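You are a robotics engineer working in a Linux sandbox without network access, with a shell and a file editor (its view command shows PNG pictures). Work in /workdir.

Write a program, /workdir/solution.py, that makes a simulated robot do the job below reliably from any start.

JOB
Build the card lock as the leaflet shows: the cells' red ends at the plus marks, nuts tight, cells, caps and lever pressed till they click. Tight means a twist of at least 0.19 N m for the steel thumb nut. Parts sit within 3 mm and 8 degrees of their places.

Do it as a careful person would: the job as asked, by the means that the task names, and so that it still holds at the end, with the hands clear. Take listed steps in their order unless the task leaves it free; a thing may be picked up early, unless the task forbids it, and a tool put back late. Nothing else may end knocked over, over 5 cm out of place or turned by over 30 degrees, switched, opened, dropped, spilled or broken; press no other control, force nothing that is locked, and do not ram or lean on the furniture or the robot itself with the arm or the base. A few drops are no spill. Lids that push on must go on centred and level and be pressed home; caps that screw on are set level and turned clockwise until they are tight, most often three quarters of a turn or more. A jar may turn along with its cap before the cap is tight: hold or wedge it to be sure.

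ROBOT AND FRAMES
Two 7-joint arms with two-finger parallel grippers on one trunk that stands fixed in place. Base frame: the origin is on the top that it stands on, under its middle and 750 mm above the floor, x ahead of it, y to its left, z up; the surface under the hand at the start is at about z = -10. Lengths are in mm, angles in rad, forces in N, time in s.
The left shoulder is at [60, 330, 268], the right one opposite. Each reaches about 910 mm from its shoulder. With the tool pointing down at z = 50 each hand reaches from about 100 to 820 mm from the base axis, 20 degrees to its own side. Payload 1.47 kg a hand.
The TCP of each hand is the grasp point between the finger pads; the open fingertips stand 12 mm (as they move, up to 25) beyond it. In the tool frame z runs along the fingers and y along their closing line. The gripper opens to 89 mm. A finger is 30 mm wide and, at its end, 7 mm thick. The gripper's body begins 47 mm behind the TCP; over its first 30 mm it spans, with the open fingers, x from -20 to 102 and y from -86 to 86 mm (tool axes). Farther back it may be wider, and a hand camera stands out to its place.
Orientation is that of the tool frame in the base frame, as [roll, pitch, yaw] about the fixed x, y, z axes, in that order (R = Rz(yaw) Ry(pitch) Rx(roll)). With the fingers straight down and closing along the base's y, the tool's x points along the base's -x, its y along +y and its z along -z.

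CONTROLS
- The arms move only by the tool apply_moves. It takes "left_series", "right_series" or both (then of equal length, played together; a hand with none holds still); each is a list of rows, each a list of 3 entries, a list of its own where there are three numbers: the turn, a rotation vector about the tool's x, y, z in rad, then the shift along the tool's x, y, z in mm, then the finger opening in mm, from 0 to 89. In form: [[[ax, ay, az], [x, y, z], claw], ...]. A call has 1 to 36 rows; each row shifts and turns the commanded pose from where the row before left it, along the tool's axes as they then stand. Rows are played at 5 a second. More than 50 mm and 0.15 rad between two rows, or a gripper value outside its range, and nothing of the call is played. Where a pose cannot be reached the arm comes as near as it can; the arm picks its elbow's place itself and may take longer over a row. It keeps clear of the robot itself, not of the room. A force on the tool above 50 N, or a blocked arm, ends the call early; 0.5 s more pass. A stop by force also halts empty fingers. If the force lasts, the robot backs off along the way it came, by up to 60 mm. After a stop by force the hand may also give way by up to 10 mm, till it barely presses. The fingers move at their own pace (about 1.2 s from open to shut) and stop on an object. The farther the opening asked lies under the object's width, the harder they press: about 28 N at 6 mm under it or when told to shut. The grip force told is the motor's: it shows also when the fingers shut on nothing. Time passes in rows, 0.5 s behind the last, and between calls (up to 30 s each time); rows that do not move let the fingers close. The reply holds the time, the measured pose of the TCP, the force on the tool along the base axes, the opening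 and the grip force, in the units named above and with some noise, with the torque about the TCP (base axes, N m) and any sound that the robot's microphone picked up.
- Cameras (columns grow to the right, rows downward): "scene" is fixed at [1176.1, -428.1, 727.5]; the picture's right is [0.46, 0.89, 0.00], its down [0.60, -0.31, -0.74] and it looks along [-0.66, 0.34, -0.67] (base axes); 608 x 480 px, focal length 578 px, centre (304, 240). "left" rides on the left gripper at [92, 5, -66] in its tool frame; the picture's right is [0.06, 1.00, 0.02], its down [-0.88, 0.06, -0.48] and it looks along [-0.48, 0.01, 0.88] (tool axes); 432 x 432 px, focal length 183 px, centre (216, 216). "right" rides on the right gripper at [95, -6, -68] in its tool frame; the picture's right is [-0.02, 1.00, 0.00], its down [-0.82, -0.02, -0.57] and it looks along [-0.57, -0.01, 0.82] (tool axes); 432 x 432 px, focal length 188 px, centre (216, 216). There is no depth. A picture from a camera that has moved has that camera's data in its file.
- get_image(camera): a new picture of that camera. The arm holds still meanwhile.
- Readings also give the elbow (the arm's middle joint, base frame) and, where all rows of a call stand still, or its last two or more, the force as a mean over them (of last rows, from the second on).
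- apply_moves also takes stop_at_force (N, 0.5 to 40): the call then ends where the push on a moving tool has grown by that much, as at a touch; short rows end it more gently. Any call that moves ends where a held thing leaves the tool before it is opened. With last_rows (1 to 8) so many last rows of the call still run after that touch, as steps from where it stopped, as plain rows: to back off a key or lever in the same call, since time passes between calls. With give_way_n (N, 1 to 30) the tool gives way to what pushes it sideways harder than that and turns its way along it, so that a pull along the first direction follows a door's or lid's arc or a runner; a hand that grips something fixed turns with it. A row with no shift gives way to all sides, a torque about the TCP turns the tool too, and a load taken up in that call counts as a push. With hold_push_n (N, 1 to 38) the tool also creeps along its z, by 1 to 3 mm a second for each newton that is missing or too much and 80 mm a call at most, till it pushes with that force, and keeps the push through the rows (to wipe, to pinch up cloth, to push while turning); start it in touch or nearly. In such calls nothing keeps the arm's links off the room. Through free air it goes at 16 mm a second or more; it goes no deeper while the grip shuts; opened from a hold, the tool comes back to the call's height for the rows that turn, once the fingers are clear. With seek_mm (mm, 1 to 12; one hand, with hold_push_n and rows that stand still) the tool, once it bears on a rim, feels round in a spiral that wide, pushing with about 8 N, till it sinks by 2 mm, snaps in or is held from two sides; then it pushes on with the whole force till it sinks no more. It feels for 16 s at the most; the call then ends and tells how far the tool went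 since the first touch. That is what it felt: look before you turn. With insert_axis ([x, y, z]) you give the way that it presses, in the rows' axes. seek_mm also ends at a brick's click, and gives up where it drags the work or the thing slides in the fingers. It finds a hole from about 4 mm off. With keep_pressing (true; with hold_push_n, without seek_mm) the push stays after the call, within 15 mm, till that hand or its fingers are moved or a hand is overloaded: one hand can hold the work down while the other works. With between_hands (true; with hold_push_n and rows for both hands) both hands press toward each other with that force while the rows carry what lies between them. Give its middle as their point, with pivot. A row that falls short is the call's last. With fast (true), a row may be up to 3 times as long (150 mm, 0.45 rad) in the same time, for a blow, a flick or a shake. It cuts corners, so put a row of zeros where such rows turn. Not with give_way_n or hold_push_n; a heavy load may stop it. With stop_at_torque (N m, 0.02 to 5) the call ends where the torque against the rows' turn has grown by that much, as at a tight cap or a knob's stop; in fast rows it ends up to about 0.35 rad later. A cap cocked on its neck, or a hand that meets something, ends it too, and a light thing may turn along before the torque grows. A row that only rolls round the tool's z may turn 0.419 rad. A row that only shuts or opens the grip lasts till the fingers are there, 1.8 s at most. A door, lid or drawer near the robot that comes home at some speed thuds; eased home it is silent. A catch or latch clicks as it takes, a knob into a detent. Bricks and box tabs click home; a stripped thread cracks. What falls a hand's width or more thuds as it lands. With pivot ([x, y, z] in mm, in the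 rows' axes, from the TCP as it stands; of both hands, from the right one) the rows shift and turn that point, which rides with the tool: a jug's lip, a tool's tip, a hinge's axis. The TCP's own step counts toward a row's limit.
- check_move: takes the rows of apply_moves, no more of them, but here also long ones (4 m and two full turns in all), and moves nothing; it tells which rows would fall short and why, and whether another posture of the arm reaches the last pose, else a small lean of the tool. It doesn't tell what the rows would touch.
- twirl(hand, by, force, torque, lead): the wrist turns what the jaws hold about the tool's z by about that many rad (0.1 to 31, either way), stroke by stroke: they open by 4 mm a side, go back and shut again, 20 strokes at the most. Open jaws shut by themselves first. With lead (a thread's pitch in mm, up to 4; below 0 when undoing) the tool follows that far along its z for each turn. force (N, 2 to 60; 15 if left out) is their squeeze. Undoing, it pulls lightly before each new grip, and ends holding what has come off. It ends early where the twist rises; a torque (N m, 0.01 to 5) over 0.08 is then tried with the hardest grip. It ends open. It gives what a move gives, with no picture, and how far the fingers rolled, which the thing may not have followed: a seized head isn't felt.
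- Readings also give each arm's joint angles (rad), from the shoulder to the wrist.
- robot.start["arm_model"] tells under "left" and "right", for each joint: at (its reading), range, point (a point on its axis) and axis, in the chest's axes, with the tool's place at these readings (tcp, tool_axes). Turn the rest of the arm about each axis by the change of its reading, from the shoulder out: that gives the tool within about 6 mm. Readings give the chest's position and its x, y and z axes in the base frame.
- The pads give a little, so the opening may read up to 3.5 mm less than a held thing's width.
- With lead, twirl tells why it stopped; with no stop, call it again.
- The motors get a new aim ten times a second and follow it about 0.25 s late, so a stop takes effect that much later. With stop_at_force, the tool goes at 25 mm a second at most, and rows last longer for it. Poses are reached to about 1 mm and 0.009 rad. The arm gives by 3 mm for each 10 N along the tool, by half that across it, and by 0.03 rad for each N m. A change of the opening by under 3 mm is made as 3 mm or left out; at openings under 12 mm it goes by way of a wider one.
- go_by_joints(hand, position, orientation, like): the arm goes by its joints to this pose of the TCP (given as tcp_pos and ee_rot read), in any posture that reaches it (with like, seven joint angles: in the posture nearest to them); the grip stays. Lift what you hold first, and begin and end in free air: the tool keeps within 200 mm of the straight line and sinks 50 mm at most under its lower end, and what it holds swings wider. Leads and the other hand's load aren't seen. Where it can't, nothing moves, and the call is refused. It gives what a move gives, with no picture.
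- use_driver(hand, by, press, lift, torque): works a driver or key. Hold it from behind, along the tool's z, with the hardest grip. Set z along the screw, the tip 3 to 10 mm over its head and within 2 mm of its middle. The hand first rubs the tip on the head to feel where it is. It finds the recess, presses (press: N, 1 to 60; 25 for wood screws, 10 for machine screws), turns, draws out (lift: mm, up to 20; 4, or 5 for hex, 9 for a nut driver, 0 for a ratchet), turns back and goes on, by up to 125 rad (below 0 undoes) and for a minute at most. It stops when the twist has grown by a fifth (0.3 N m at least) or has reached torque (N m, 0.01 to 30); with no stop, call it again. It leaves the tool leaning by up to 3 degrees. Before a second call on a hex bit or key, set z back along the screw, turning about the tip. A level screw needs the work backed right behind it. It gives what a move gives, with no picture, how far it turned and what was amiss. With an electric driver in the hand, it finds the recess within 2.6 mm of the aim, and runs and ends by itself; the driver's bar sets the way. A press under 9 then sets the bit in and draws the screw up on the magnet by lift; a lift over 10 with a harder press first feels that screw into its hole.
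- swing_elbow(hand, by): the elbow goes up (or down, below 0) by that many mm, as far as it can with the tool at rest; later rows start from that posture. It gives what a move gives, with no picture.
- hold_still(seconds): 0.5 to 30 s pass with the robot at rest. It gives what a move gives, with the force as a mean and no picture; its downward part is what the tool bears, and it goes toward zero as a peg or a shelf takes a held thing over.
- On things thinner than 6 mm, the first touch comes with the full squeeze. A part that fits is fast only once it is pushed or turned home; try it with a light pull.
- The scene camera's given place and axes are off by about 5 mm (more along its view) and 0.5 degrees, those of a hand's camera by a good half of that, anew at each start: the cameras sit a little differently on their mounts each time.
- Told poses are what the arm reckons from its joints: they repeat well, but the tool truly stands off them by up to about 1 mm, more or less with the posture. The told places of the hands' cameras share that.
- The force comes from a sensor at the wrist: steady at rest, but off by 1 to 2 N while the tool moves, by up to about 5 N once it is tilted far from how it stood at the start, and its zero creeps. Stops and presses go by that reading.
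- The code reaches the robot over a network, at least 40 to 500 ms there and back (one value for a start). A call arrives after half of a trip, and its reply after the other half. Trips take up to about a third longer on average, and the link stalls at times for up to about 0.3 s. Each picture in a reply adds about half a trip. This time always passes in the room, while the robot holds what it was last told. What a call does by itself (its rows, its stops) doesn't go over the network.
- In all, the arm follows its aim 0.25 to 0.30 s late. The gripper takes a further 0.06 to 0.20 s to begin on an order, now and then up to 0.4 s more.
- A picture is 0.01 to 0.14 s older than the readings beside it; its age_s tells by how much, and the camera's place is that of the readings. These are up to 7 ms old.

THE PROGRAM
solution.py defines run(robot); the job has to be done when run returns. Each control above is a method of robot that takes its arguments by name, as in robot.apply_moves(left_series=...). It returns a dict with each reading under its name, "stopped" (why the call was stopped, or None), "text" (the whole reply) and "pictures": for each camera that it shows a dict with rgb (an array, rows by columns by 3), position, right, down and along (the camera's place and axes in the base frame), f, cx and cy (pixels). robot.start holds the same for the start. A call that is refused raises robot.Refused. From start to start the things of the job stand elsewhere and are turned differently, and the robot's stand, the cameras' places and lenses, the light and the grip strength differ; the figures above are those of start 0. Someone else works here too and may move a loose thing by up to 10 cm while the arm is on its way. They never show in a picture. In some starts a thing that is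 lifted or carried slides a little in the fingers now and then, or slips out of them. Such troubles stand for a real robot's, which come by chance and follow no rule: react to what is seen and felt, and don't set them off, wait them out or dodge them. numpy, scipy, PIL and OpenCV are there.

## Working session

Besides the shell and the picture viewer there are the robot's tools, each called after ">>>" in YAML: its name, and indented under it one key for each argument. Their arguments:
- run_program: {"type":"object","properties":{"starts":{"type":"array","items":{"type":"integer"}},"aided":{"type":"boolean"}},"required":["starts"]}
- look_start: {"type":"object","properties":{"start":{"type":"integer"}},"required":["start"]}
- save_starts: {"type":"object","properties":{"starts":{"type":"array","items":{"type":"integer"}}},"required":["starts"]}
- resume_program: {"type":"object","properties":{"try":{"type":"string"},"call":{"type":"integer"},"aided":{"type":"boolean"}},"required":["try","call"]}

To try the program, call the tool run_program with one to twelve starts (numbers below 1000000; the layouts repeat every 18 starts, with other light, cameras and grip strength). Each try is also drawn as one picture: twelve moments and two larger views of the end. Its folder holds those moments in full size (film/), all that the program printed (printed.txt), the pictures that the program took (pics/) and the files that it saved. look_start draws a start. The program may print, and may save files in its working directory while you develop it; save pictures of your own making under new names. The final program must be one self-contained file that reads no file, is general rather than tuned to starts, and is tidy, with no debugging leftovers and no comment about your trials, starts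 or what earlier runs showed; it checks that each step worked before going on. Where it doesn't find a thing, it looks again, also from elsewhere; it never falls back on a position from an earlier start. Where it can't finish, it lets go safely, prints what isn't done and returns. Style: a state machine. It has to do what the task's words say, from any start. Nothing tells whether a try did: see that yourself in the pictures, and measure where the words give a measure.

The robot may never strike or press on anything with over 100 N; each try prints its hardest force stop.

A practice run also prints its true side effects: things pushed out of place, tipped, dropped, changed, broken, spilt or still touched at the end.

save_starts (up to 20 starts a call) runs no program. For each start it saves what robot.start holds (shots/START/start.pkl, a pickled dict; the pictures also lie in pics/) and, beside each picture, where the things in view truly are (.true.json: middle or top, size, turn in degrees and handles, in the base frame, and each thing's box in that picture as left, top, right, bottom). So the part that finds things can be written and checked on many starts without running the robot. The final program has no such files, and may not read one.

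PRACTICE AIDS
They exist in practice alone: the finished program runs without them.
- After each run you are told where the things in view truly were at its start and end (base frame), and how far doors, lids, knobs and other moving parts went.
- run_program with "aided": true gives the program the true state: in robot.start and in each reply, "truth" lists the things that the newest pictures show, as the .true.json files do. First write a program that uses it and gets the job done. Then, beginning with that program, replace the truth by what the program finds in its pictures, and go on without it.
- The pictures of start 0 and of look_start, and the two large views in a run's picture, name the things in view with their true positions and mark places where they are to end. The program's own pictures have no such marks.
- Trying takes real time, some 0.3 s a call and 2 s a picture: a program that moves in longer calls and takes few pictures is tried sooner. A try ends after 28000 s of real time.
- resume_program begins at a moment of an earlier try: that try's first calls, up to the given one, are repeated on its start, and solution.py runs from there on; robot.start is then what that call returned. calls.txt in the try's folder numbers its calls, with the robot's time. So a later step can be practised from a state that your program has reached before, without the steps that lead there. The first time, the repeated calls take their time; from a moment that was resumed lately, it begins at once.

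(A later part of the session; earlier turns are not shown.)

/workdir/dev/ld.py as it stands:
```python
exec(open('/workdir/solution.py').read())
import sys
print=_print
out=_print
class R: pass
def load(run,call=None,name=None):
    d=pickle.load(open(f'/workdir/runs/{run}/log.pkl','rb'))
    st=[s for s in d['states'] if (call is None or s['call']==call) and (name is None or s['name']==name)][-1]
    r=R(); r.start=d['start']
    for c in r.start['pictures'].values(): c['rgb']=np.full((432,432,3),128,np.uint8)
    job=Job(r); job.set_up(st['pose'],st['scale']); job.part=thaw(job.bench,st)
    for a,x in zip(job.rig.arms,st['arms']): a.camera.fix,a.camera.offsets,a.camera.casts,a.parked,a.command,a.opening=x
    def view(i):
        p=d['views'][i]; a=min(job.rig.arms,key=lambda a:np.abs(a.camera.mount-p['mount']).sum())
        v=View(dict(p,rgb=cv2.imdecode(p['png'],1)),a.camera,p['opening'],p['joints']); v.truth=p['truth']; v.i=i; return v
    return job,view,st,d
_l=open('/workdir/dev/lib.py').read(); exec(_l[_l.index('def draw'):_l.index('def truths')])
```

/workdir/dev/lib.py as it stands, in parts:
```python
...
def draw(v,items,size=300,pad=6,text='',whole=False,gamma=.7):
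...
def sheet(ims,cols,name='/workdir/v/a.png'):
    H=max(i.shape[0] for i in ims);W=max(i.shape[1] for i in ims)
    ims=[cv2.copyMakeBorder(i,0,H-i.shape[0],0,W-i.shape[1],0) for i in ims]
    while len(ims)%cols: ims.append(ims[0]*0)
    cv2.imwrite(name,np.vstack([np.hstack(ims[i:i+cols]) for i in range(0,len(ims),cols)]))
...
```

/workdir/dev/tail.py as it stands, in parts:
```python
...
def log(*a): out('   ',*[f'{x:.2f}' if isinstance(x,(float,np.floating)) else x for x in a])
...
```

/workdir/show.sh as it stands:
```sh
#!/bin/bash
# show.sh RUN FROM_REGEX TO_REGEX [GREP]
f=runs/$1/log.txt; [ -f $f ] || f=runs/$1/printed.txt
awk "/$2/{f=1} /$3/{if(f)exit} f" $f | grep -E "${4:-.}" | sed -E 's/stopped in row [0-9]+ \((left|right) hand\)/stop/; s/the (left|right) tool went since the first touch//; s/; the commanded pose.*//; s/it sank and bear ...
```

```bash
cd /workdir; ./show.sh 026_start14 'locate cassette' 'survey' | grep -v MISS | head -50;  ./show.sh 026_start16 'locate cassette' 'survey' | grep -v MISS| head -60
```

```text
[452 t723 cpu165 v95] locate cassette
 close 67 cassette [253.2 236.3 13.9] z [0. 0. 1.] <m0.64 e0.64 p0.81 s1.00> err [0.2 0.3 -0.1] tilt 0 yaw 30.0
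[470 t758 cpu167 v98] judge cassette
[470 t758 cpu167 v98] choose_grasp cassette
 grasp 0 right 0.52 tilt 0.00/0.00 [0. 0. 7.24] 33 18 8
 SHORT 475 (row 1: joint 7 at its end (1 is at the shoulder); short by 32.0 mm and 0.227 rad; another posture of the arm reaches the last pose)
[475 t764 cpu167 v98] pick cassette
 pregrasp [-0.15 -0.2 0.02] <m0.62 e0.63 p0.82 s0.92>
 left 0.36 width 0.22 28.1 [0.1 -0.2 0.2]
 hold v99 [0.66 0.67] [-0. -0.2 0.2] [-0.1 -0.1 -0.1] [-0.9 -0.3 1.1] [0.1 -0.3 -0.1] err [-0.8 -0.2 -0.4]
[481 t772 cpu167 v100] carry cassette
 TRUE-SLIDE 484 apply_moves [1.2 -0.5 25.2] -> [0.2 0.3 29.3] 33.20
 SLID v100 [0.27 0.67] [-0. 0.1 -0.2] [0.2 0.1 -0.1] [-1. 0. 6.] [-0.1 -0.6 -0.3] err [-1.9 -0.3 2.]
 track 0 [0.05 -0.13] 0.02 0.47
[485 t781 cpu168 v101] insert cassette
 hold v101 [0.59 0.59] [0.1 0. -0.3] [0.1 -0.6 -0.1] [0.3 -0. -0.4] [0.4 -0.1 -0.1] err [-1.9 -0.9 1.6]
 track 0 [-0.1 0.32] 0.07 0.43
 land [0. 0. 0.] -> [0.29 0.56 4.42] [0.21 -0.06 -0.17] [0.7 -0.8 2.1]
 land [-0.23 -0.38 -0.11] -> [-0.25 -0.13 4.42] [0.07 0.16 -0.18] [-0.5 -0.5 2.6]
 land [0.25 -0.72 0.01] -> [0.09 -1.03 4.42] [0.08 0.11 -0.17] [-0.6 -0.4 2.5]
 land [-0.86 0.35 0.24] -> [-0.51 0.2 4.42] [-0.04 0.1 0.34] [-0.9 -0.8 2.4]
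 land [0.78 -0.22 0.11] -> [1.41 -0.55 4.32] [0.2 0.06 0.34] [-0.2 -0.1 2.1]
 land [0.79 -0.09 -0.03] -> [0.72 -0.25 4.32] [0.2 0.06 -0.17] [-0.6 -1.1 3.5]
 land [-1.02 -0.67 0.06] -> [-1.3 -0.8 4.52] [-0.02 -0.08 -0.06] [-0.3 -1.2 3.1]
 land [-1. 0.78 -0.18] -> [-0.52 0.44 4.22] [-0.12 -0.2 -0.17] [-0.5 -0.8 2.7]
 land [0.79 0.87 0.17] -> [1.31 0.62 4.32] [-0. -0.25 -0.05] [-0.6 -0.8 2.5]
 land [-0.73 1.35 0.12] -> [-0.49 0.6 4.12] [-0.19 -0.09 0.23] [-0.7 -0.7 2.4]
 land [-1.57 0.45 0.04] -> [-1.3 0.01 4.72] [-0.02 -0.07 0.34] [-0.4 -0.6 2.4]
 land [-0.2 1.56 -0.08] -> [0.57 1.32 4.32] [-0.01 -0.19 -0.17] [-0.4 -0.6 2.3]
 land [-0.53 1.48 -0.09] -> [-0.2 1.04 4.01] [-0.13 -0.08 -0.17] [0. -0.1 2.5]
 land [-0.47 -1.13 -0.36] -> [0.43 -1.71 4.12] [0.1 -0.12 -0.17] [0.1 0.7 2.2]
 land [-0.44 -0.95 -0.04] -> [0.05 -1.08 4.22] [0. -0.3 -0.22] [1. -0.4 2.3]
 land [-1.31 1.28 0.15] -> [-1.02 1.19 3.81] [-0.21 0.09 0.23] [-0.4 -0.7 2.6]
 land [-0.83 -1.23 -0.25] -> [-0.8 -1.51 3.91] [-0.2 0.08 -0.29] [-0.3 -0.5 2.4]
 land [-0.22 2.07 0.29] -> [0.64 1.99 4.02] [0.39 -0.15 0.23] [-0.2 -0.3 2.3]
 land [-0.52 1.86 -0.15] -> [0.28 1.5 4.22] [0.27 -0.05 -0.11] [-0.4 -0.4 2.6]
 land [-1.83 0.3 -0.02] -> [-1.14 0.09 4.32] [0.25 0.13 -0.12] [0. -0.6 2.3]
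 land [1.39 -1.15 0.21] -> [2.1 -1.3 4.11] [0.26 0.07 0.34] [-0.5 -0.3 2.5]
 land [0.5 -0.06 -0.09] -> [0.76 -0.41 4.01] [0.25 0.13 -0.17] [-0.4 0.6 2.2]
Setback: the cassette does not go into its seat.
[531 t869 cpu169 v102] recover cassette
[531 t869 cpu169 v102] put_aside cassette
 hold v102 [0.67 0.67] [-0.1 -0. -0.1] [-0.1 0.7 0.2] [-0.1 -0.1 -0.1] [-0. 0.8 0.2] err [-1.4 0.4 1.5]
[419 t673 cpu155 v83] locate cassette
 close 69 cassette [509.4 204.6 7.2] z [0.45 0.02 0.89] <m0.66 e0.66 p0.91 s0.98> err [0.4 -0.4 0.2] tilt 26 yaw 2.0
[429 t685 cpu160 v86] judge cassette
[429 t685 cpu160 v86] choose_grasp cassette
 grasp 0 right 2.16 tilt 0.01/0.47 [-2.5 0. 14.16] 33 18 8
[440 t707 cpu161 v86] pick cassette
 pregrasp [-0.14 -0.15 -0.01] <m0.58 e0.59 p0.74 s0.92>
 left 0.48 width 0.06 27.4 [-0.2 -0.4 0.2]
 hold v87 [0.52 0.53] [-0.2 -0. 0.1] [0. 0. -0.] [-1.3 -0. 1.2] [0.1 -0.2 0.2] err [-0.4 0.1 0.3]
[446 t715 cpu161 v88] carry cassette
 TRUE-SLIDE 450 apply_moves [0.9 0.7 33.1] -> [27.5 37.8 74.1] 0.00
Setback: the right hand did not arrive: stop: the held thing left the tool
[450 t718 cpu161 v88] recover cassette
[452 t721 cpu161 v88] locate cassette
 close 67 cassette [458.4 141.8 12.1] z [0.01 0.01 1.] <m0.62 e0.64 p0.90 s0.90> err [0.4 -0.2 0.1] tilt 0 yaw -62.0
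[469 t743 cpu163 v91] locate cassette
 close 68 cassette [458.3 141.7 12.1] z [0.01 0. 1.] <m0.63 e0.63 p0.89 s0.99> err [0.3 -0.3 0.1] tilt 0 yaw -62.0
[478 t761 cpu165 v94] judge cassette
[478 t761 cpu165 v94] choose_grasp cassette
 grasp 0 left 1.16 tilt 0.01/0.00 [-9. 0. 7.26] 33 18 8
[483 t766 cpu165 v94] pick cassette
 pregrasp [0.09 0.14 -0.02] <m0.59 e0.60 p0.93 s0.92>
 left 0.08 width 0.06 28.4 [0.6 0.3 0.3]
 hold v95 [0.65 0.65] [0.2 -0.2 0.3] [0.1 0.1 -0.] [-0.4 -0.2 0.9] [-0.1 0.3 -0.1] err [0.5 0.2 -0.1]
[489 t773 cpu165 v96] carry cassette
 TRUE-SLIDE 492 apply_moves [-9.2 -0. 24.5] -> [-8. 0.6 26.5] 33.10
 hold v96 [0.47 0.53] [0.2 0.1 0.2] [-0.1 0. 0.] [-1.5 0. 2.6] [0.2 1.9 -0.1] err [0.3 -0.1 -1.8]
 track 0 [0.17 0.37] 0.01 0.40
[493 t779 cpu166 v97] insert cassette
 SLID v97 [0.3 0.49] [-0.4 0.2 -0.4] [0.2 -0.3 -0.] [-1.3 -0.1 2.9] [-0.7 2.6 0.2] err [-0.6 0.2 -0.4]
 track 0 [-0.29 0.05] 0.01 0.42
 land [0. 0. 0.] -> [-0.23 -0.64 4.28] [-0.18 -0.17 -0.23] [0. 1.3 2.7]
 land [0.18 0.26 0.13] -> [-0.22 -0.54 4.18] [-0.18 0. 0.23] [0.2 1.4 2.8]
 land [0.23 0.42 -0.05] -> [0.66 -0.5 5.32] [0.05 -0.16 -0.18] [0.2 1.1 2.7]
 land [0.09 0.44 0.06] -> [0.66 -0.1 5.22] [0.05 -0.16 -0.18] [0.3 0.7 2.7]
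 land [-0.23 0.52 -0.05] -> [0.36 -0.1 5.22] [0.05 -0.16 -0.18] [0.3 0.8 2.6]
 land [-0.54 0.49 0.06] -> [-0.08 -0.28 4.3] [-0.07 0.06 0.35] [0.2 0.9 2.6]
 land [-0.74 0.49 -0.12] -> [-0.19 -0.18 4.] [-0.08 0.24 -0.16] [0.5 1. 2.5]
 land [-0.4 0.79 -0.13] -> [-0.09 0.12 4.1] [-0.08 0.24 -0.16] [0. 1.3 2.7]
 land [-0.95 0.44 -0.12] -> [-0.34 0.32 4.2] [-0.07 0.12 -0.05] [0.9 0.2 -0.6]
 land [0.79 0.87 0.17] -> [1.62 0.58 5.01] [0.52 -0.26 0.33] [0.2 0.7 2.6]
 land [-1.35 0.11 0.22] -> [-0.89 -0.71 5.45] [0.21 0.25 0.36] [0.6 1. 2.5]
 land [-1.15 0.6 -0.15] -> [-0.44 1. 4.32] [0.05 -0.16 -0.18] [0.6 0.5 -0.1]
 land [-1.38 0.26 -0.28] -> [-1.01 -0.33 5.44] [0.16 -0.04 -0.17] [0.4 0.9 2.7]
 land [0.66 1.08 -0.32] -> [1.53 0.77 4.94] [0.17 -0.27 -0.18] [0. 1. 2.4]
 land [0.52 1.18 -0.14] -> [1.33 0.63 4.93] [0.11 -0.27 -0.18] [0.3 0.7 2.6]
 land [-1.37 0.57 0.08] -> [-0.66 0.26 5.18] [0.32 0.36 -0.15] [0.4 0.8 2.4]
 land [0.52 1.18 -0.14] -> [1.53 0.47 4.68] [0.34 -0.15 -0.06] [0.3 1. 2.2]
 land [0.52 1.18 -0.14] -> [1.63 0.67 4.78] [0.34 -0.15 -0.06] [0.3 1. 2.3]
 land [0.52 1.18 -0.14] -> [1.03 0.74 4.77] [0.28 -0.27 -0.18] [1.6 0.4 1.8]
 land [-1.57 0.45 0.04] -> [-0.71 -0.07 5.23] [0.1 0.07 -0.05] [0.2 -0.3 2.2]
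 land [-1.5 0.77 -0.1] -> [-0.28 0.13 4.13] [0.1 0.07 -0.17] [0.3 1.3 2.3]
 land [-1.5 0.77 -0.1] -> [-1.01 0.67 5.07] [0.33 0.08 -0.05] [0.4 0.8 2.5]
Setback: the cassette does not go into its seat.
[539 t860 cpu167 v98] recover cassette
[539 t860 cpu167 v98] put_aside cassette
 hold v98 [0.65 0.66] [-0.1 0.1 -0.] [0.2 0.6 -0.1] [-0.5 0.1 0.4] [0.7 0.6 -0.5] err [-1.3 0.1 0.5]
```

```bash
cd /workdir; ./show.sh 026_start15 'locate cap' 'survey' | grep -v MISS | cut -c1-130 | head -48;  ./show.sh 026_start24 'take_stock' 'locate circuit' '^\[.*(locate|stock)|found|close|Setb|TRUE' | cut -c1-150| head -50; ./show.sh 026_start13 'take_stock' 'locate cap' '^\[.*(locate nut|stock)|found nut|close.*nut|Setb|TRUE-M' | cut -c1-150| head -50
```

```text
[812 t1850 cpu191 v132] locate cap
 SHORT 813 (row 11: the arm would meet the robot's body; short by 6.0 mm and 0.017 rad; another posture of the arm reaches the las
 close 66 cap [259.5 327. 14.9] z [0.01 0. 1.] <m0.63 e0.63 p0.79 s0.99> err [-0.5 -0. -0.1] tilt 0 yaw -22.0
[824 t1868 cpu192 v135] judge cap
[824 t1868 cpu192 v135] choose_grasp cap
 grasp 0 right 0.80 tilt 0.01/0.00 [0. 0. 6.05] 37 18 8
[834 t1890 cpu193 v135] pick cap
 pregrasp [0.11 -0.03 -0.01] <m0.36 e0.38 p0.64 s0.99>
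 left 0.22 width -0.14 28.0 [-0.4 0.1 0.5]
 SLID v136 [0.39 0.55] [-0.3 -0.1 -0.3] [-0.1 -0.1 0.] [-0.7 0.1 -1.6] [0.1 1.1 0.2] err [-1.1 0.1 -1.6]
[840 t1900 cpu193 v137] carry cap
 hold v137 [0.56 0.55] [0.1 -0.1 -0.1] [0.2 -0.8 -0.] [-0.3 -0.1 0.2] [0.7 -1. -0.7] err [0.4 0.5 -1.4]
 track 0 [-0.14 -0.41] 0.35 0.31
 track 3 [-0.92 -1.44] -0.27 0.33
 track 8 [-1.11 -1.34] -0.31 0.32
 track 8 [-1.09 -1.34] -0.31 0.32
[845 t1909 cpu193 v138] insert cap
 hold v138 [0.52 0.53] [0.1 0. -0.1] [-0.1 0. 0.] [-0.2 0. 0.1] [-0.3 -0.7 0.1] err [0.1 0.1 -0.9]
 track 0 [-0.1 0.27] 0.02 0.27
 track 3 [-0.48 1.53] 0.89 0.28
 track 8 [7.31 1.28] 0.65 0.28
 track 8 [7.31 1.29] 0.66 0.28
 land [0.24 6. -0.05] -> [0.83 7.05 2.58] [0.26 0.1 -0.22] [0.1 2.5 2.1]
 land [0. 0. 0.] -> [0.41 0.42 3.96] [0.01 0.13 0.12] [-0.8 -0.3 2.7]
 land [-0.23 -0.38 -0.11] -> [0.31 0.13 3.96] [0.01 0.13 0.12] [-0.7 -0.3 2.6]
 land [-0.53 -0.33 -0.1] -> [0.1 0.23 3.86] [0.01 0.13 0.12] [-0.7 -0.5 2.4]
 land [-0.52 -0.53 -0.1] -> [0.16 -0.28 3.75] [-0.01 0. -0.11] [-0.4 -0.3 2.9]
 land [-0.84 -0.13 0.08] -> [-0.44 -0.08 3.95] [-0.01 0. -0.11] [-0.9 -0.3 2.6]
 land [-0.44 -0.95 -0.04] -> [-0.45 -0.68 3.75] [-0.01 0. -0.11] [-0.7 -0.3 2.4]
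 land [-0.87 0.8 0.04] -> [-0.35 1.13 3.55] [-0.01 0. -0.11] [-0.3 0. 3.2]
 land [-1.22 0.16 -0.11] -> [-1.37 0.48 3.84] [0.1 0.04 -0.11] [-0.9 0.1 2.4]
 land [0.9 -0.84 0.08] -> [1.15 -0.27 3.94] [-0.01 0. -0.1] [-0.6 -0.1 2.5]
 land [0.27 -1.21 -0.13] -> [0.54 -0.97 3.74] [-0.01 0. -0.11] [-0.8 -0.5 2.9]
 land [-1.28 -0.75 0.13] -> [-0.56 -0.34 3.84] [0.05 0.02 0.35] [-0.6 0. 2.6]
 land [1.09 1.02 -0.04] -> [1.28 1.24 3.64] [0.01 0.13 -0.16] [-0.5 0. 2.7]
 land [-1.38 -0.69 0.1] -> [-0.98 -0.54 3.93] [0.05 0.03 -0.16] [-0.5 0. 2.5]
 land [-0.31 -1.56 0.28] -> [-0.3 -1.21 3.73] [-0.1 0.09 0.35] [-0.9 -0.1 2.4]
 land [0.22 1.78 0.31] -> [0.67 1.75 3.74] [0.01 0.13 0.35] [-0.3 1.6 2.5]
 land [-0.99 1.36 -0.05] -> [-0.62 0.99 3.73] [-0.1 0.1 -0.16] [-0.8 -0.1 2.4]
 land [-1.7 -0.51 -0.19] -> [-1.72 -0.31 4.02] [-0.1 0.1 -0.16] [-0.5 0.2 3.]
 land [1.42 -1.14 0.12] -> [1.38 -0.71 3.93] [-0.1 0.1 -0.16] [-0.8 0.2 2.7]
 land [1.67 0.5 0.29] -> [2.3 1.09 3.83] [-0.12 -0.34 0.36] [-1. -0.2 2.7]
 land [1.21 0.54 0.15] -> [1.46 0.71 3.63] [-0.08 -0.45 0.36] [-0.3 1.4 2.7]
 land [-1.33 -1.38 0.26] -> [-0.95 -1.25 3.91] [0.19 0.15 0.35] [-0.7 0. 2.5]
 land [-0.52 1.86 -0.15] -> [-0.19 2.29 3.72] [0.08 -0.38 -0.16] [0.8 0. 2.4]
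Setback: the cap does not go into its seat.
[893 t2006 cpu194 v139] recover cap
[893 t2006 cpu194 v139] put_aside cap
[99 t158 cpu32 v29] take_stock cell
 found cover [254.9 13. 17.2] z [-0. 0. 1.] <m0.59 e0.66 p0.94 s0.73> err [-0.1 -1. 0.2] tilt 0 yaw -110.0
 found circuit [282.6 -334.5 10.3] z [0. -0. 1.] <m0.51 e0.50 p0.91 s0.99> err [-0.4 -0.5 0.3] tilt 0 yaw -33.0
 found cassette [280.7 322.9 10.3] z [-0.01 0.02 1.] <m0.59 e0.59 p0.90 s0.98> err [-0.3 -0.1 0.3] tilt 0 yaw 74.0
 found cap [471.4 -183.7 9.2] z [0.01 -0.01 1.] <m0.59 e0.61 p0.81 s0.91> err [-0.6 0.3 0.2] tilt 0 yaw 102.0
 found cell [395.5 190.9 9.3] z [-0.06 0.03 1.] <m0.48 e0.50 p0.70 s0.92> err [0.5 -0.1 0.3] tilt 15 yaw -102.0
 found cell [428.3 279.8 9.7] z [-0.16 0.01 0.99] <m0.43 e0.45 p0.64 s0.96> err [0.3 -1.2 0.7] tilt 15 yaw 84.0
 found cell [469.4 287.8 9.8] z [0.09 -0.04 0.99] <m0.42 e0.45 p0.58 s1.01> err [0.4 -1.2 0.8] tilt 15 yaw 70.0
 found cell [456.8 189.3 9.5] z [-0.03 0.01 1.] <m0.41 e0.46 p0.53 s1.00> err [-0.2 -0.7 0.5] tilt 15 yaw -90.0
 found motor [467.8 -72.2 12.8] z [0. 0.01 1.] <m0.39 e0.45 p0.51 s0.97> err [-0.2 -0.2 -0.2] tilt 0 yaw 99.0
 found lens [146.9 -46.4 -2.] z [-0. -0. 1.] <m0.57 e0.57 p0.93 s0.96> err [-0.1 -0.4 -0.] tilt 0 yaw -79.0
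 found lever [244.7 -258.1 13.7] z [-0.55 -0.84 0.01] <m0.50 e0.51 p0.79 s0.93> err [-0.3 -0.1 0.7] tilt 90 yaw -33.0
 found nut [387.6 328.2 9.4] z [-0.02 -0.06 1.] <m0.50 e0.49 p0.95 s0.99> err [0.6 0.2 -0.6] tilt 0 yaw -16.0
 found nut [330.1 241.4 9.1] z [-0.01 0.01 1.] <m0.48 e0.48 p0.90 s0.98> err [0.1 -0.6 -0.9] tilt 0 yaw -125.0
 found spindle [405.4 -284. 27.8] z [-0. -0. 1.] <m0.53 e0.52 p0.75 s1.04> err [-0.6 0. -0.2] tilt 0 yaw -121.0
[99 t158 cpu122 v29] locate cell
 close 25 cell [395.4 191.3 9.3] z [0. 0.01 1.] <m0.22 e0.31 p0.41 s0.96> err [-61.6 1.3 0.3] tilt 15 yaw -90.0
 close 26 cell [395.4 191.2 9.3] z [0.03 0.02 1.] <m0.23 e0.31 p0.41 s0.97> err [-61.6 1.2 0.3] tilt 15 yaw -90.0
 close 22 cell [395.4 191.3 9.3] z [0.01 0.01 1.] <m0.22 e0.31 p0.41 s0.97> err [-61.6 1.3 0.3] tilt 15 yaw -90.0
[108 t205 cpu128 v32] locate cell
 close 56 cell [427.9 279.7 9.1] z [-0.09 0. 1.] <m0.53 e0.54 p0.69 s0.99> err [-0.1 -1.3 0.1] tilt 15 yaw 84.0
[161 t298 cpu133 v41] locate cell
 close 59 cell [469. 287.3 9.] z [0.02 -0.01 1.] <m0.56 e0.56 p0.70 s0.98> err [0. -1.7 0.] tilt 15 yaw 70.0
[214 t404 cpu139 v50] locate cell
 close 49 cell [456.8 189.4 8.6] z [-0.08 0.04 1.] <m0.46 e0.48 p0.61 s1.01> err [-0.2 -0.6 -0.4] tilt 15 yaw -90.0
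[262 t487 cpu144 v59] locate cell
Setback: no cell is seen.
[329 t574 cpu148 v77] take_stock cell
 found cover [255.1 13. 17.2] z [-0.01 0. 1.] <m0.54 e0.66 p0.93 s0.59> err [0.1 -1. 0.2] tilt 0 yaw -110.0
 found circuit [282.9 -334. 10.5] z [0. -0. 1.] <m0.53 e0.53 p0.92 s0.99> err [-0.1 -0. 0.5] tilt 0 yaw -33.0
 found cassette [281. 322.9 10.5] z [-0.02 0. 1.] <m0.57 e0.60 p0.88 s0.88> err [-0. -0.1 0.5] tilt 0 yaw 74.0
 found cap [471.6 -183.5 9.3] z [0.01 -0. 1.] <m0.56 e0.56 p0.81 s0.99> err [-0.4 0.5 0.3] tilt 0 yaw 102.0
 found cell [379.8 263.1 9.7] z [0. 0.01 1.] <m0.52 e0.52 p0.68 s0.99> err [0.8 0.1 -0.3] tilt 47 yaw -93.0
 found motor [467.7 -72.1 12.8] z [-0. 0.01 1.] <m0.43 e0.48 p0.54 s0.97> err [-0.3 -0.1 -0.2] tilt 0 yaw 99.0
 found lens [147.1 -46.3 -2.] z [-0. 0. 1.] <m0.59 e0.59 p0.91 s1.00> err [0.1 -0.3 -0.] tilt 0 yaw -79.0
 found lever [244.9 -257.8 13.1] z [-0.55 -0.84 0.01] <m0.51 e0.50 p0.81 s1.00> err [-0.1 0.2 0.1] tilt 90 yaw -33.0
 found nut [330.4 241.3 9.1] z [-0.01 0.01 1.] <m0.52 e0.52 p0.92 s1.00> err [0.4 -0.7 -0.9] tilt 0 yaw -125.0
 found nut [387.4 327.6 9.] z [-0.04 -0.04 1.] <m0.51 e0.51 p0.93 s1.00> err [0.4 -0.4 -1.] tilt 0 yaw -16.0
 found spindle [405.7 -283.5 27.8] z [-0. -0. 1.] <m0.45 e0.45 p0.76 s0.99> err [-0.3 0.5 -0.2] tilt 0 yaw -121.0
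[329 t574 cpu166 v77] locate cell
 close 55 cell [379.7 263.3 9.4] z [-0.01 0.01 1.] <m0.50 e0.53 p0.65 s0.94> err [0.7 0.3 -0.6] tilt 47 yaw -93.0
 TRUE-SLIDE 364 apply_moves [0.7 0.2 21.9] -> [2.4 -0.6 20.8] 18.80
[126 t163 cpu33 v37] take_stock cell
 found nut [363. 202.5 17.2] z [-0.01 0. 1.] <m0.52 e0.52 p0.96 s0.97> err [-0. -0.5 0.2] tilt 0 yaw 29.0
 found nut [480.1 -287.6 15.7] z [0.02 0.24 0.97] <m0.29 e0.33 p0.67 s0.77> err [117.1 -490.6 -1.3] tilt 0 yaw 29.0
 TRUE-MOVE 354 apply_moves lever [288. -269. 20. 90.] -> [330. -277. 20. 90.]
[578 t886 cpu183 v119] locate nut
 close 48 nut [363.4 203. 17.4] z [-0. -0. 1.] <m0.45 e0.44 p0.97 s0.98> err [0.4 -0. 0.4] tilt 0 yaw 30.0
 TRUE-MOVE 646 twirl chassis [408. -11. 46. 0.] -> [405. -12. 46. 0.]
[676 t1198 cpu186 v128] locate nut
 close 25 nut [479.4 -287.6 13.7] z [0.11 0.33 0.94] <m0.22 e0.30 p0.58 s0.60> err [80.4 -397.6 -59.3] tilt 0 yaw 153.0
 close 43 nut [373.5 -285.9 19.6] z [0.56 0.37 0.74] <m0.40 e0.40 p0.76 s0.95> err [-25.5 -395.9 -53.4] tilt 0 yaw 153.0
[686 t1210 cpu191 v131] locate nut
 close 29 nut [356.1 -276.1 26.2] z [0.45 0.88 0.15] <m0.26 e0.28 p0.63 s1.16> err [-42.9 -386.1 -46.8] tilt 0 yaw 153.0
 close 31 nut [354.6 -277.9 25.] z [0.45 0.89 -0.01] <m0.28 e0.27 p0.83 s1.23> err [-44.4 -387.9 -48.] tilt 0 yaw 153.0
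 close 24 nut [477.5 -287.8 19.3] z [0.31 -0.1 -0.95] <m0.24 e0.26 p0.62 s1.04> err [78.5 -397.8 -53.7] tilt 0 yaw 153.0
[695 t1226 cpu201 v134] locate nut
 close 32 nut [478. -287.8 15.9] z [0.26 0. 0.97] <m0.29 e0.37 p0.59 s0.72> err [79. -397.8 -57.1] tilt 0 yaw 153.0
 close 32 nut [478. -286.1 16.6] z [0.24 -0.2 0.95] <m0.29 e0.36 p0.63 s0.69> err [79. -396.1 -56.4] tilt 0 yaw 153.0
 close 29 nut [478. -287.8 15.9] z [0.26 0. 0.97] <m0.29 e0.37 p0.59 s0.72> err [79. -397.8 -57.1] tilt 0 yaw 153.0
Setback: the nut is not where it was seen.
[774 t1318 cpu211 v158] take_stock nut
 found nut [477.8 -287.9 14.5] z [0.25 0.13 0.96] <m0.32 e0.38 p0.67 s0.68> err [78.8 -397.9 -58.5] tilt 0 yaw 153.0
[774 t1318 cpu273 v158] locate nut
 close 32 nut [479.3 -287.6 15.7] z [0.15 0.22 0.96] <m0.27 e0.33 p0.65 s0.69> err [80.3 -397.6 -57.3] tilt 0 yaw 153.0
 close 39 nut [532.4 -173.5 11.5] z [-0.99 -0.07 -0.1] <m0.34 e0.33 p0.88 s1.40> err [133.4 -283.5 -61.5] tilt 0 yaw 153.0
[789 t1373 cpu279 v161] locate nut
 close 23 nut [536.8 -154.2 13.5] z [0.85 0.06 0.52] <m0.18 e0.17 p0.82 s1.12> err [137.8 -264.2 -59.5] tilt 0 yaw 153.0
 close 38 nut [481.4 -286.4 17.5] z [0.01 -0.04 1.] <m0.33 e0.35 p0.68 s0.93> err [82.4 -396.4 -55.5] tilt 0 yaw 153.0
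[811 t1412 cpu284 v164] locate nut
 close 32 nut [478. -287.7 15.8] z [0.25 0.19 0.95] <m0.27 e0.33 p0.62 s0.69> err [79. -397.7 -57.2] tilt 0 yaw 153.0
 close 34 nut [478.1 -288. 16.2] z [0.24 0.23 0.94] <m0.29 e0.36 p0.63 s0.67> err [79.1 -398. -56.8] tilt 0 yaw 153.0
 close 29 nut [478. -287.7 15.8] z [0.25 0.19 0.95] <m0.27 e0.33 p0.62 s0.69> err [79. -397.7 -57.2] tilt 0 yaw 153.0
[820 t1428 cpu291 v167] locate nut
 close 23 nut [195. 289.5 17.] z [0.93 -0.01 -0.36] <m0.18 e0.17 p0.78 s1.45> err [-164. -34.5 7.] tilt 90 yaw 39.0
 close 25 nut [265.6 188.3 15.3] z [-0.1 0.77 0.63] <m0.20 e0.34 p0.25 s0.88> err [-93.4 -135.7 5.3] tilt 90 yaw 39.0
 close 20 nut [195. 289.5 17.] z [0.93 -0.01 -0.36] <m0.18 e0.17 p0.78 s1.45> err [-164. -34.5 7.] tilt 90 yaw 39.0
Setback: the nut is not where it was seen.
[954 t1585 cpu306 v200] take_stock nut
 found nut [358.8 323.6 10.9] z [-0.63 0.77 0.01] <m0.35 e0.33 p0.85 s1.29> err [-0.2 -0.4 0.9] tilt 90 yaw 39.0
[954 t1585 cpu349 v200] locate nut
 close 54 nut [359.4 323.9 10.9] z [-0.66 0.75 -0.03] <m0.47 e0.44 p0.94 s1.25> err [0.4 -0.1 0.9] tilt 90 yaw 39.0
```

```bash
cd /workdir; export OMP_NUM_THREADS=1; cat > dev/tlock.py <<'E'
exec(open('/workdir/dev/ld.py').read())
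for run in sys.argv[1:]:
    d=pickle.load(open(f'/workdir/runs/{run}/log.pkl','rb')); last=None
    for s in d['states']:
        if s['nview']==0 or s['name'] not in('release','push_home','judge','recover','locate'): continue
        T=d['views'][s['nview']-1]['truth']; t=[t for t in T if t['name']=='lock chassis'] or [t for t in T if t['name']=='bronze lock cover' and s['left']<6]
        if not t: continue
        e=(s['lock'][:3,3]-t[0]['centre'])@s['lock'][:3,:2]
        if np.abs(e).max()>1.5: print(run,s['call'],s['name'],s['left'],e,t[0]['name'],t[0]['centre'])
E
python dev/tlock.py $(ls runs | grep -E '^02[56]') | cut -c1-120 | head -40; ./show.sh 026_start15 'put_aside cap' 'locate lens' '^\[|land|track|SEAT|hold|SLID'| cut -c1-130 | head -40
cat > /tmp/t.py <<'E'
exec(open('/workdir/dev/ld.py').read())
job,view,st,d=load('026_start15',893,'recover'); b=job.bench
sheet([draw(view(i),[(b.lock.shape,b.lock.pose)],600,whole=True) for i in (137,138)],2)
E
python /tmp/t.py
```

```text
026_start13 992 release 4 [ 1.76 -1.34] lock chassis [406.0, -11.0, 46.0]
026_start13 1203 release 1 [ 2.34 -0.23] lock chassis [406.0, -11.0, 46.0]
026_start13 1205 locate 1 [ 2.34 -0.23] lock chassis [406.0, -11.0, 46.0]
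026_start15 893 recover 3 [6.96 0.47] lock chassis [384.0, 44.0, 44.0]
[893 t2006 cpu194 v139] put_aside cap
 hold v139 [0.53 0.54] [0. 0. -0.] [0.1 -0.6 -0.] [-0.8 -0.1 0.7] [0.5 -1.9 0.8] err [-0.6 0.4 -0.7]
[902 t2021 cpu194 v140] survey cap
 track 0 [0.07 0.33] 0.06 0.21
 track 3 [-7.53 0.46] 0.05 0.43
[983 t2131 cpu201 v161] take_stock cap
[983 t2131 cpu209 v161] locate cap
[993 t2157 cpu210 v164] judge cap
[993 t2157 cpu210 v164] choose_grasp cap
[1001 t2174 cpu211 v164] pick cap
 hold v165 [0.6 0.61] [-0.1 0. 0.1] [0.1 -0. 0.] [-1.2 0.1 0.9] [-0.1 -1.1 -0.5] err [0.5 0.3 0.6]
[1007 t2184 cpu211 v166] carry cap
 hold v166 [0.59 0.59] [-0. 0. 0.1] [-0.4 0.1 -0.] [-0.8 0. 0.7] [-0.7 -0.2 -0.2] err [-0.1 -0.3 -0.2]
 track 0 [-0.09 -0.66] 0.12 0.30
 track 3 [-0.92 -1.71] -0.56 0.34
 track 8 [-0.92 -1.71] -0.51 0.33
 track 8 [-0.94 -1.7] -0.59 0.34
[1011 t2188 cpu211 v167] insert cap
 hold v167 [0.56 0.57] [0.1 0. -0.1] [-0. 0.1 -0.] [-0.1 0. 0.1] [-0.4 -0.2 0.4] err [0.4 -0.1 0.]
 track 0 [0.64 -0.15] -0.05 0.27
 track 3 [0.73 -0.11] -0.17 0.24
 track 8 [0.7 -0.28] -0.10 0.24
 track 8 [0.66 -0.16] -0.40 0.25
 land [0.3 5.99 -0.05] -> [0.08 5.82 2.71] [0.17 0.01 -0.23] [-0.6 -0.4 3.]
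 land [0. 0. 0.] -> [-0.42 0.53 2.83] [0.18 0.01 -0.23] [-0.7 -0.6 3.]
 land [0.15 -0.3 0.03] -> [0.85 -0.71 1.42] [0.11 -0.13 -0.23] [2.1 -0.2 0.3]
[1019 t2205 cpu212 v168] release cap
[1021 t2208 cpu212 v168] fasten cap
[1021 t2208 cpu212 v168] press cap
[1029 t2224 cpu212 v168] inspect cap
 track 0 [0.91 0.63] 0.05 0.35
 SEAT cap [-0.14 0.59 0.22] 1.73 <m0.54 e0.56 p0.70 s0.91> True
```

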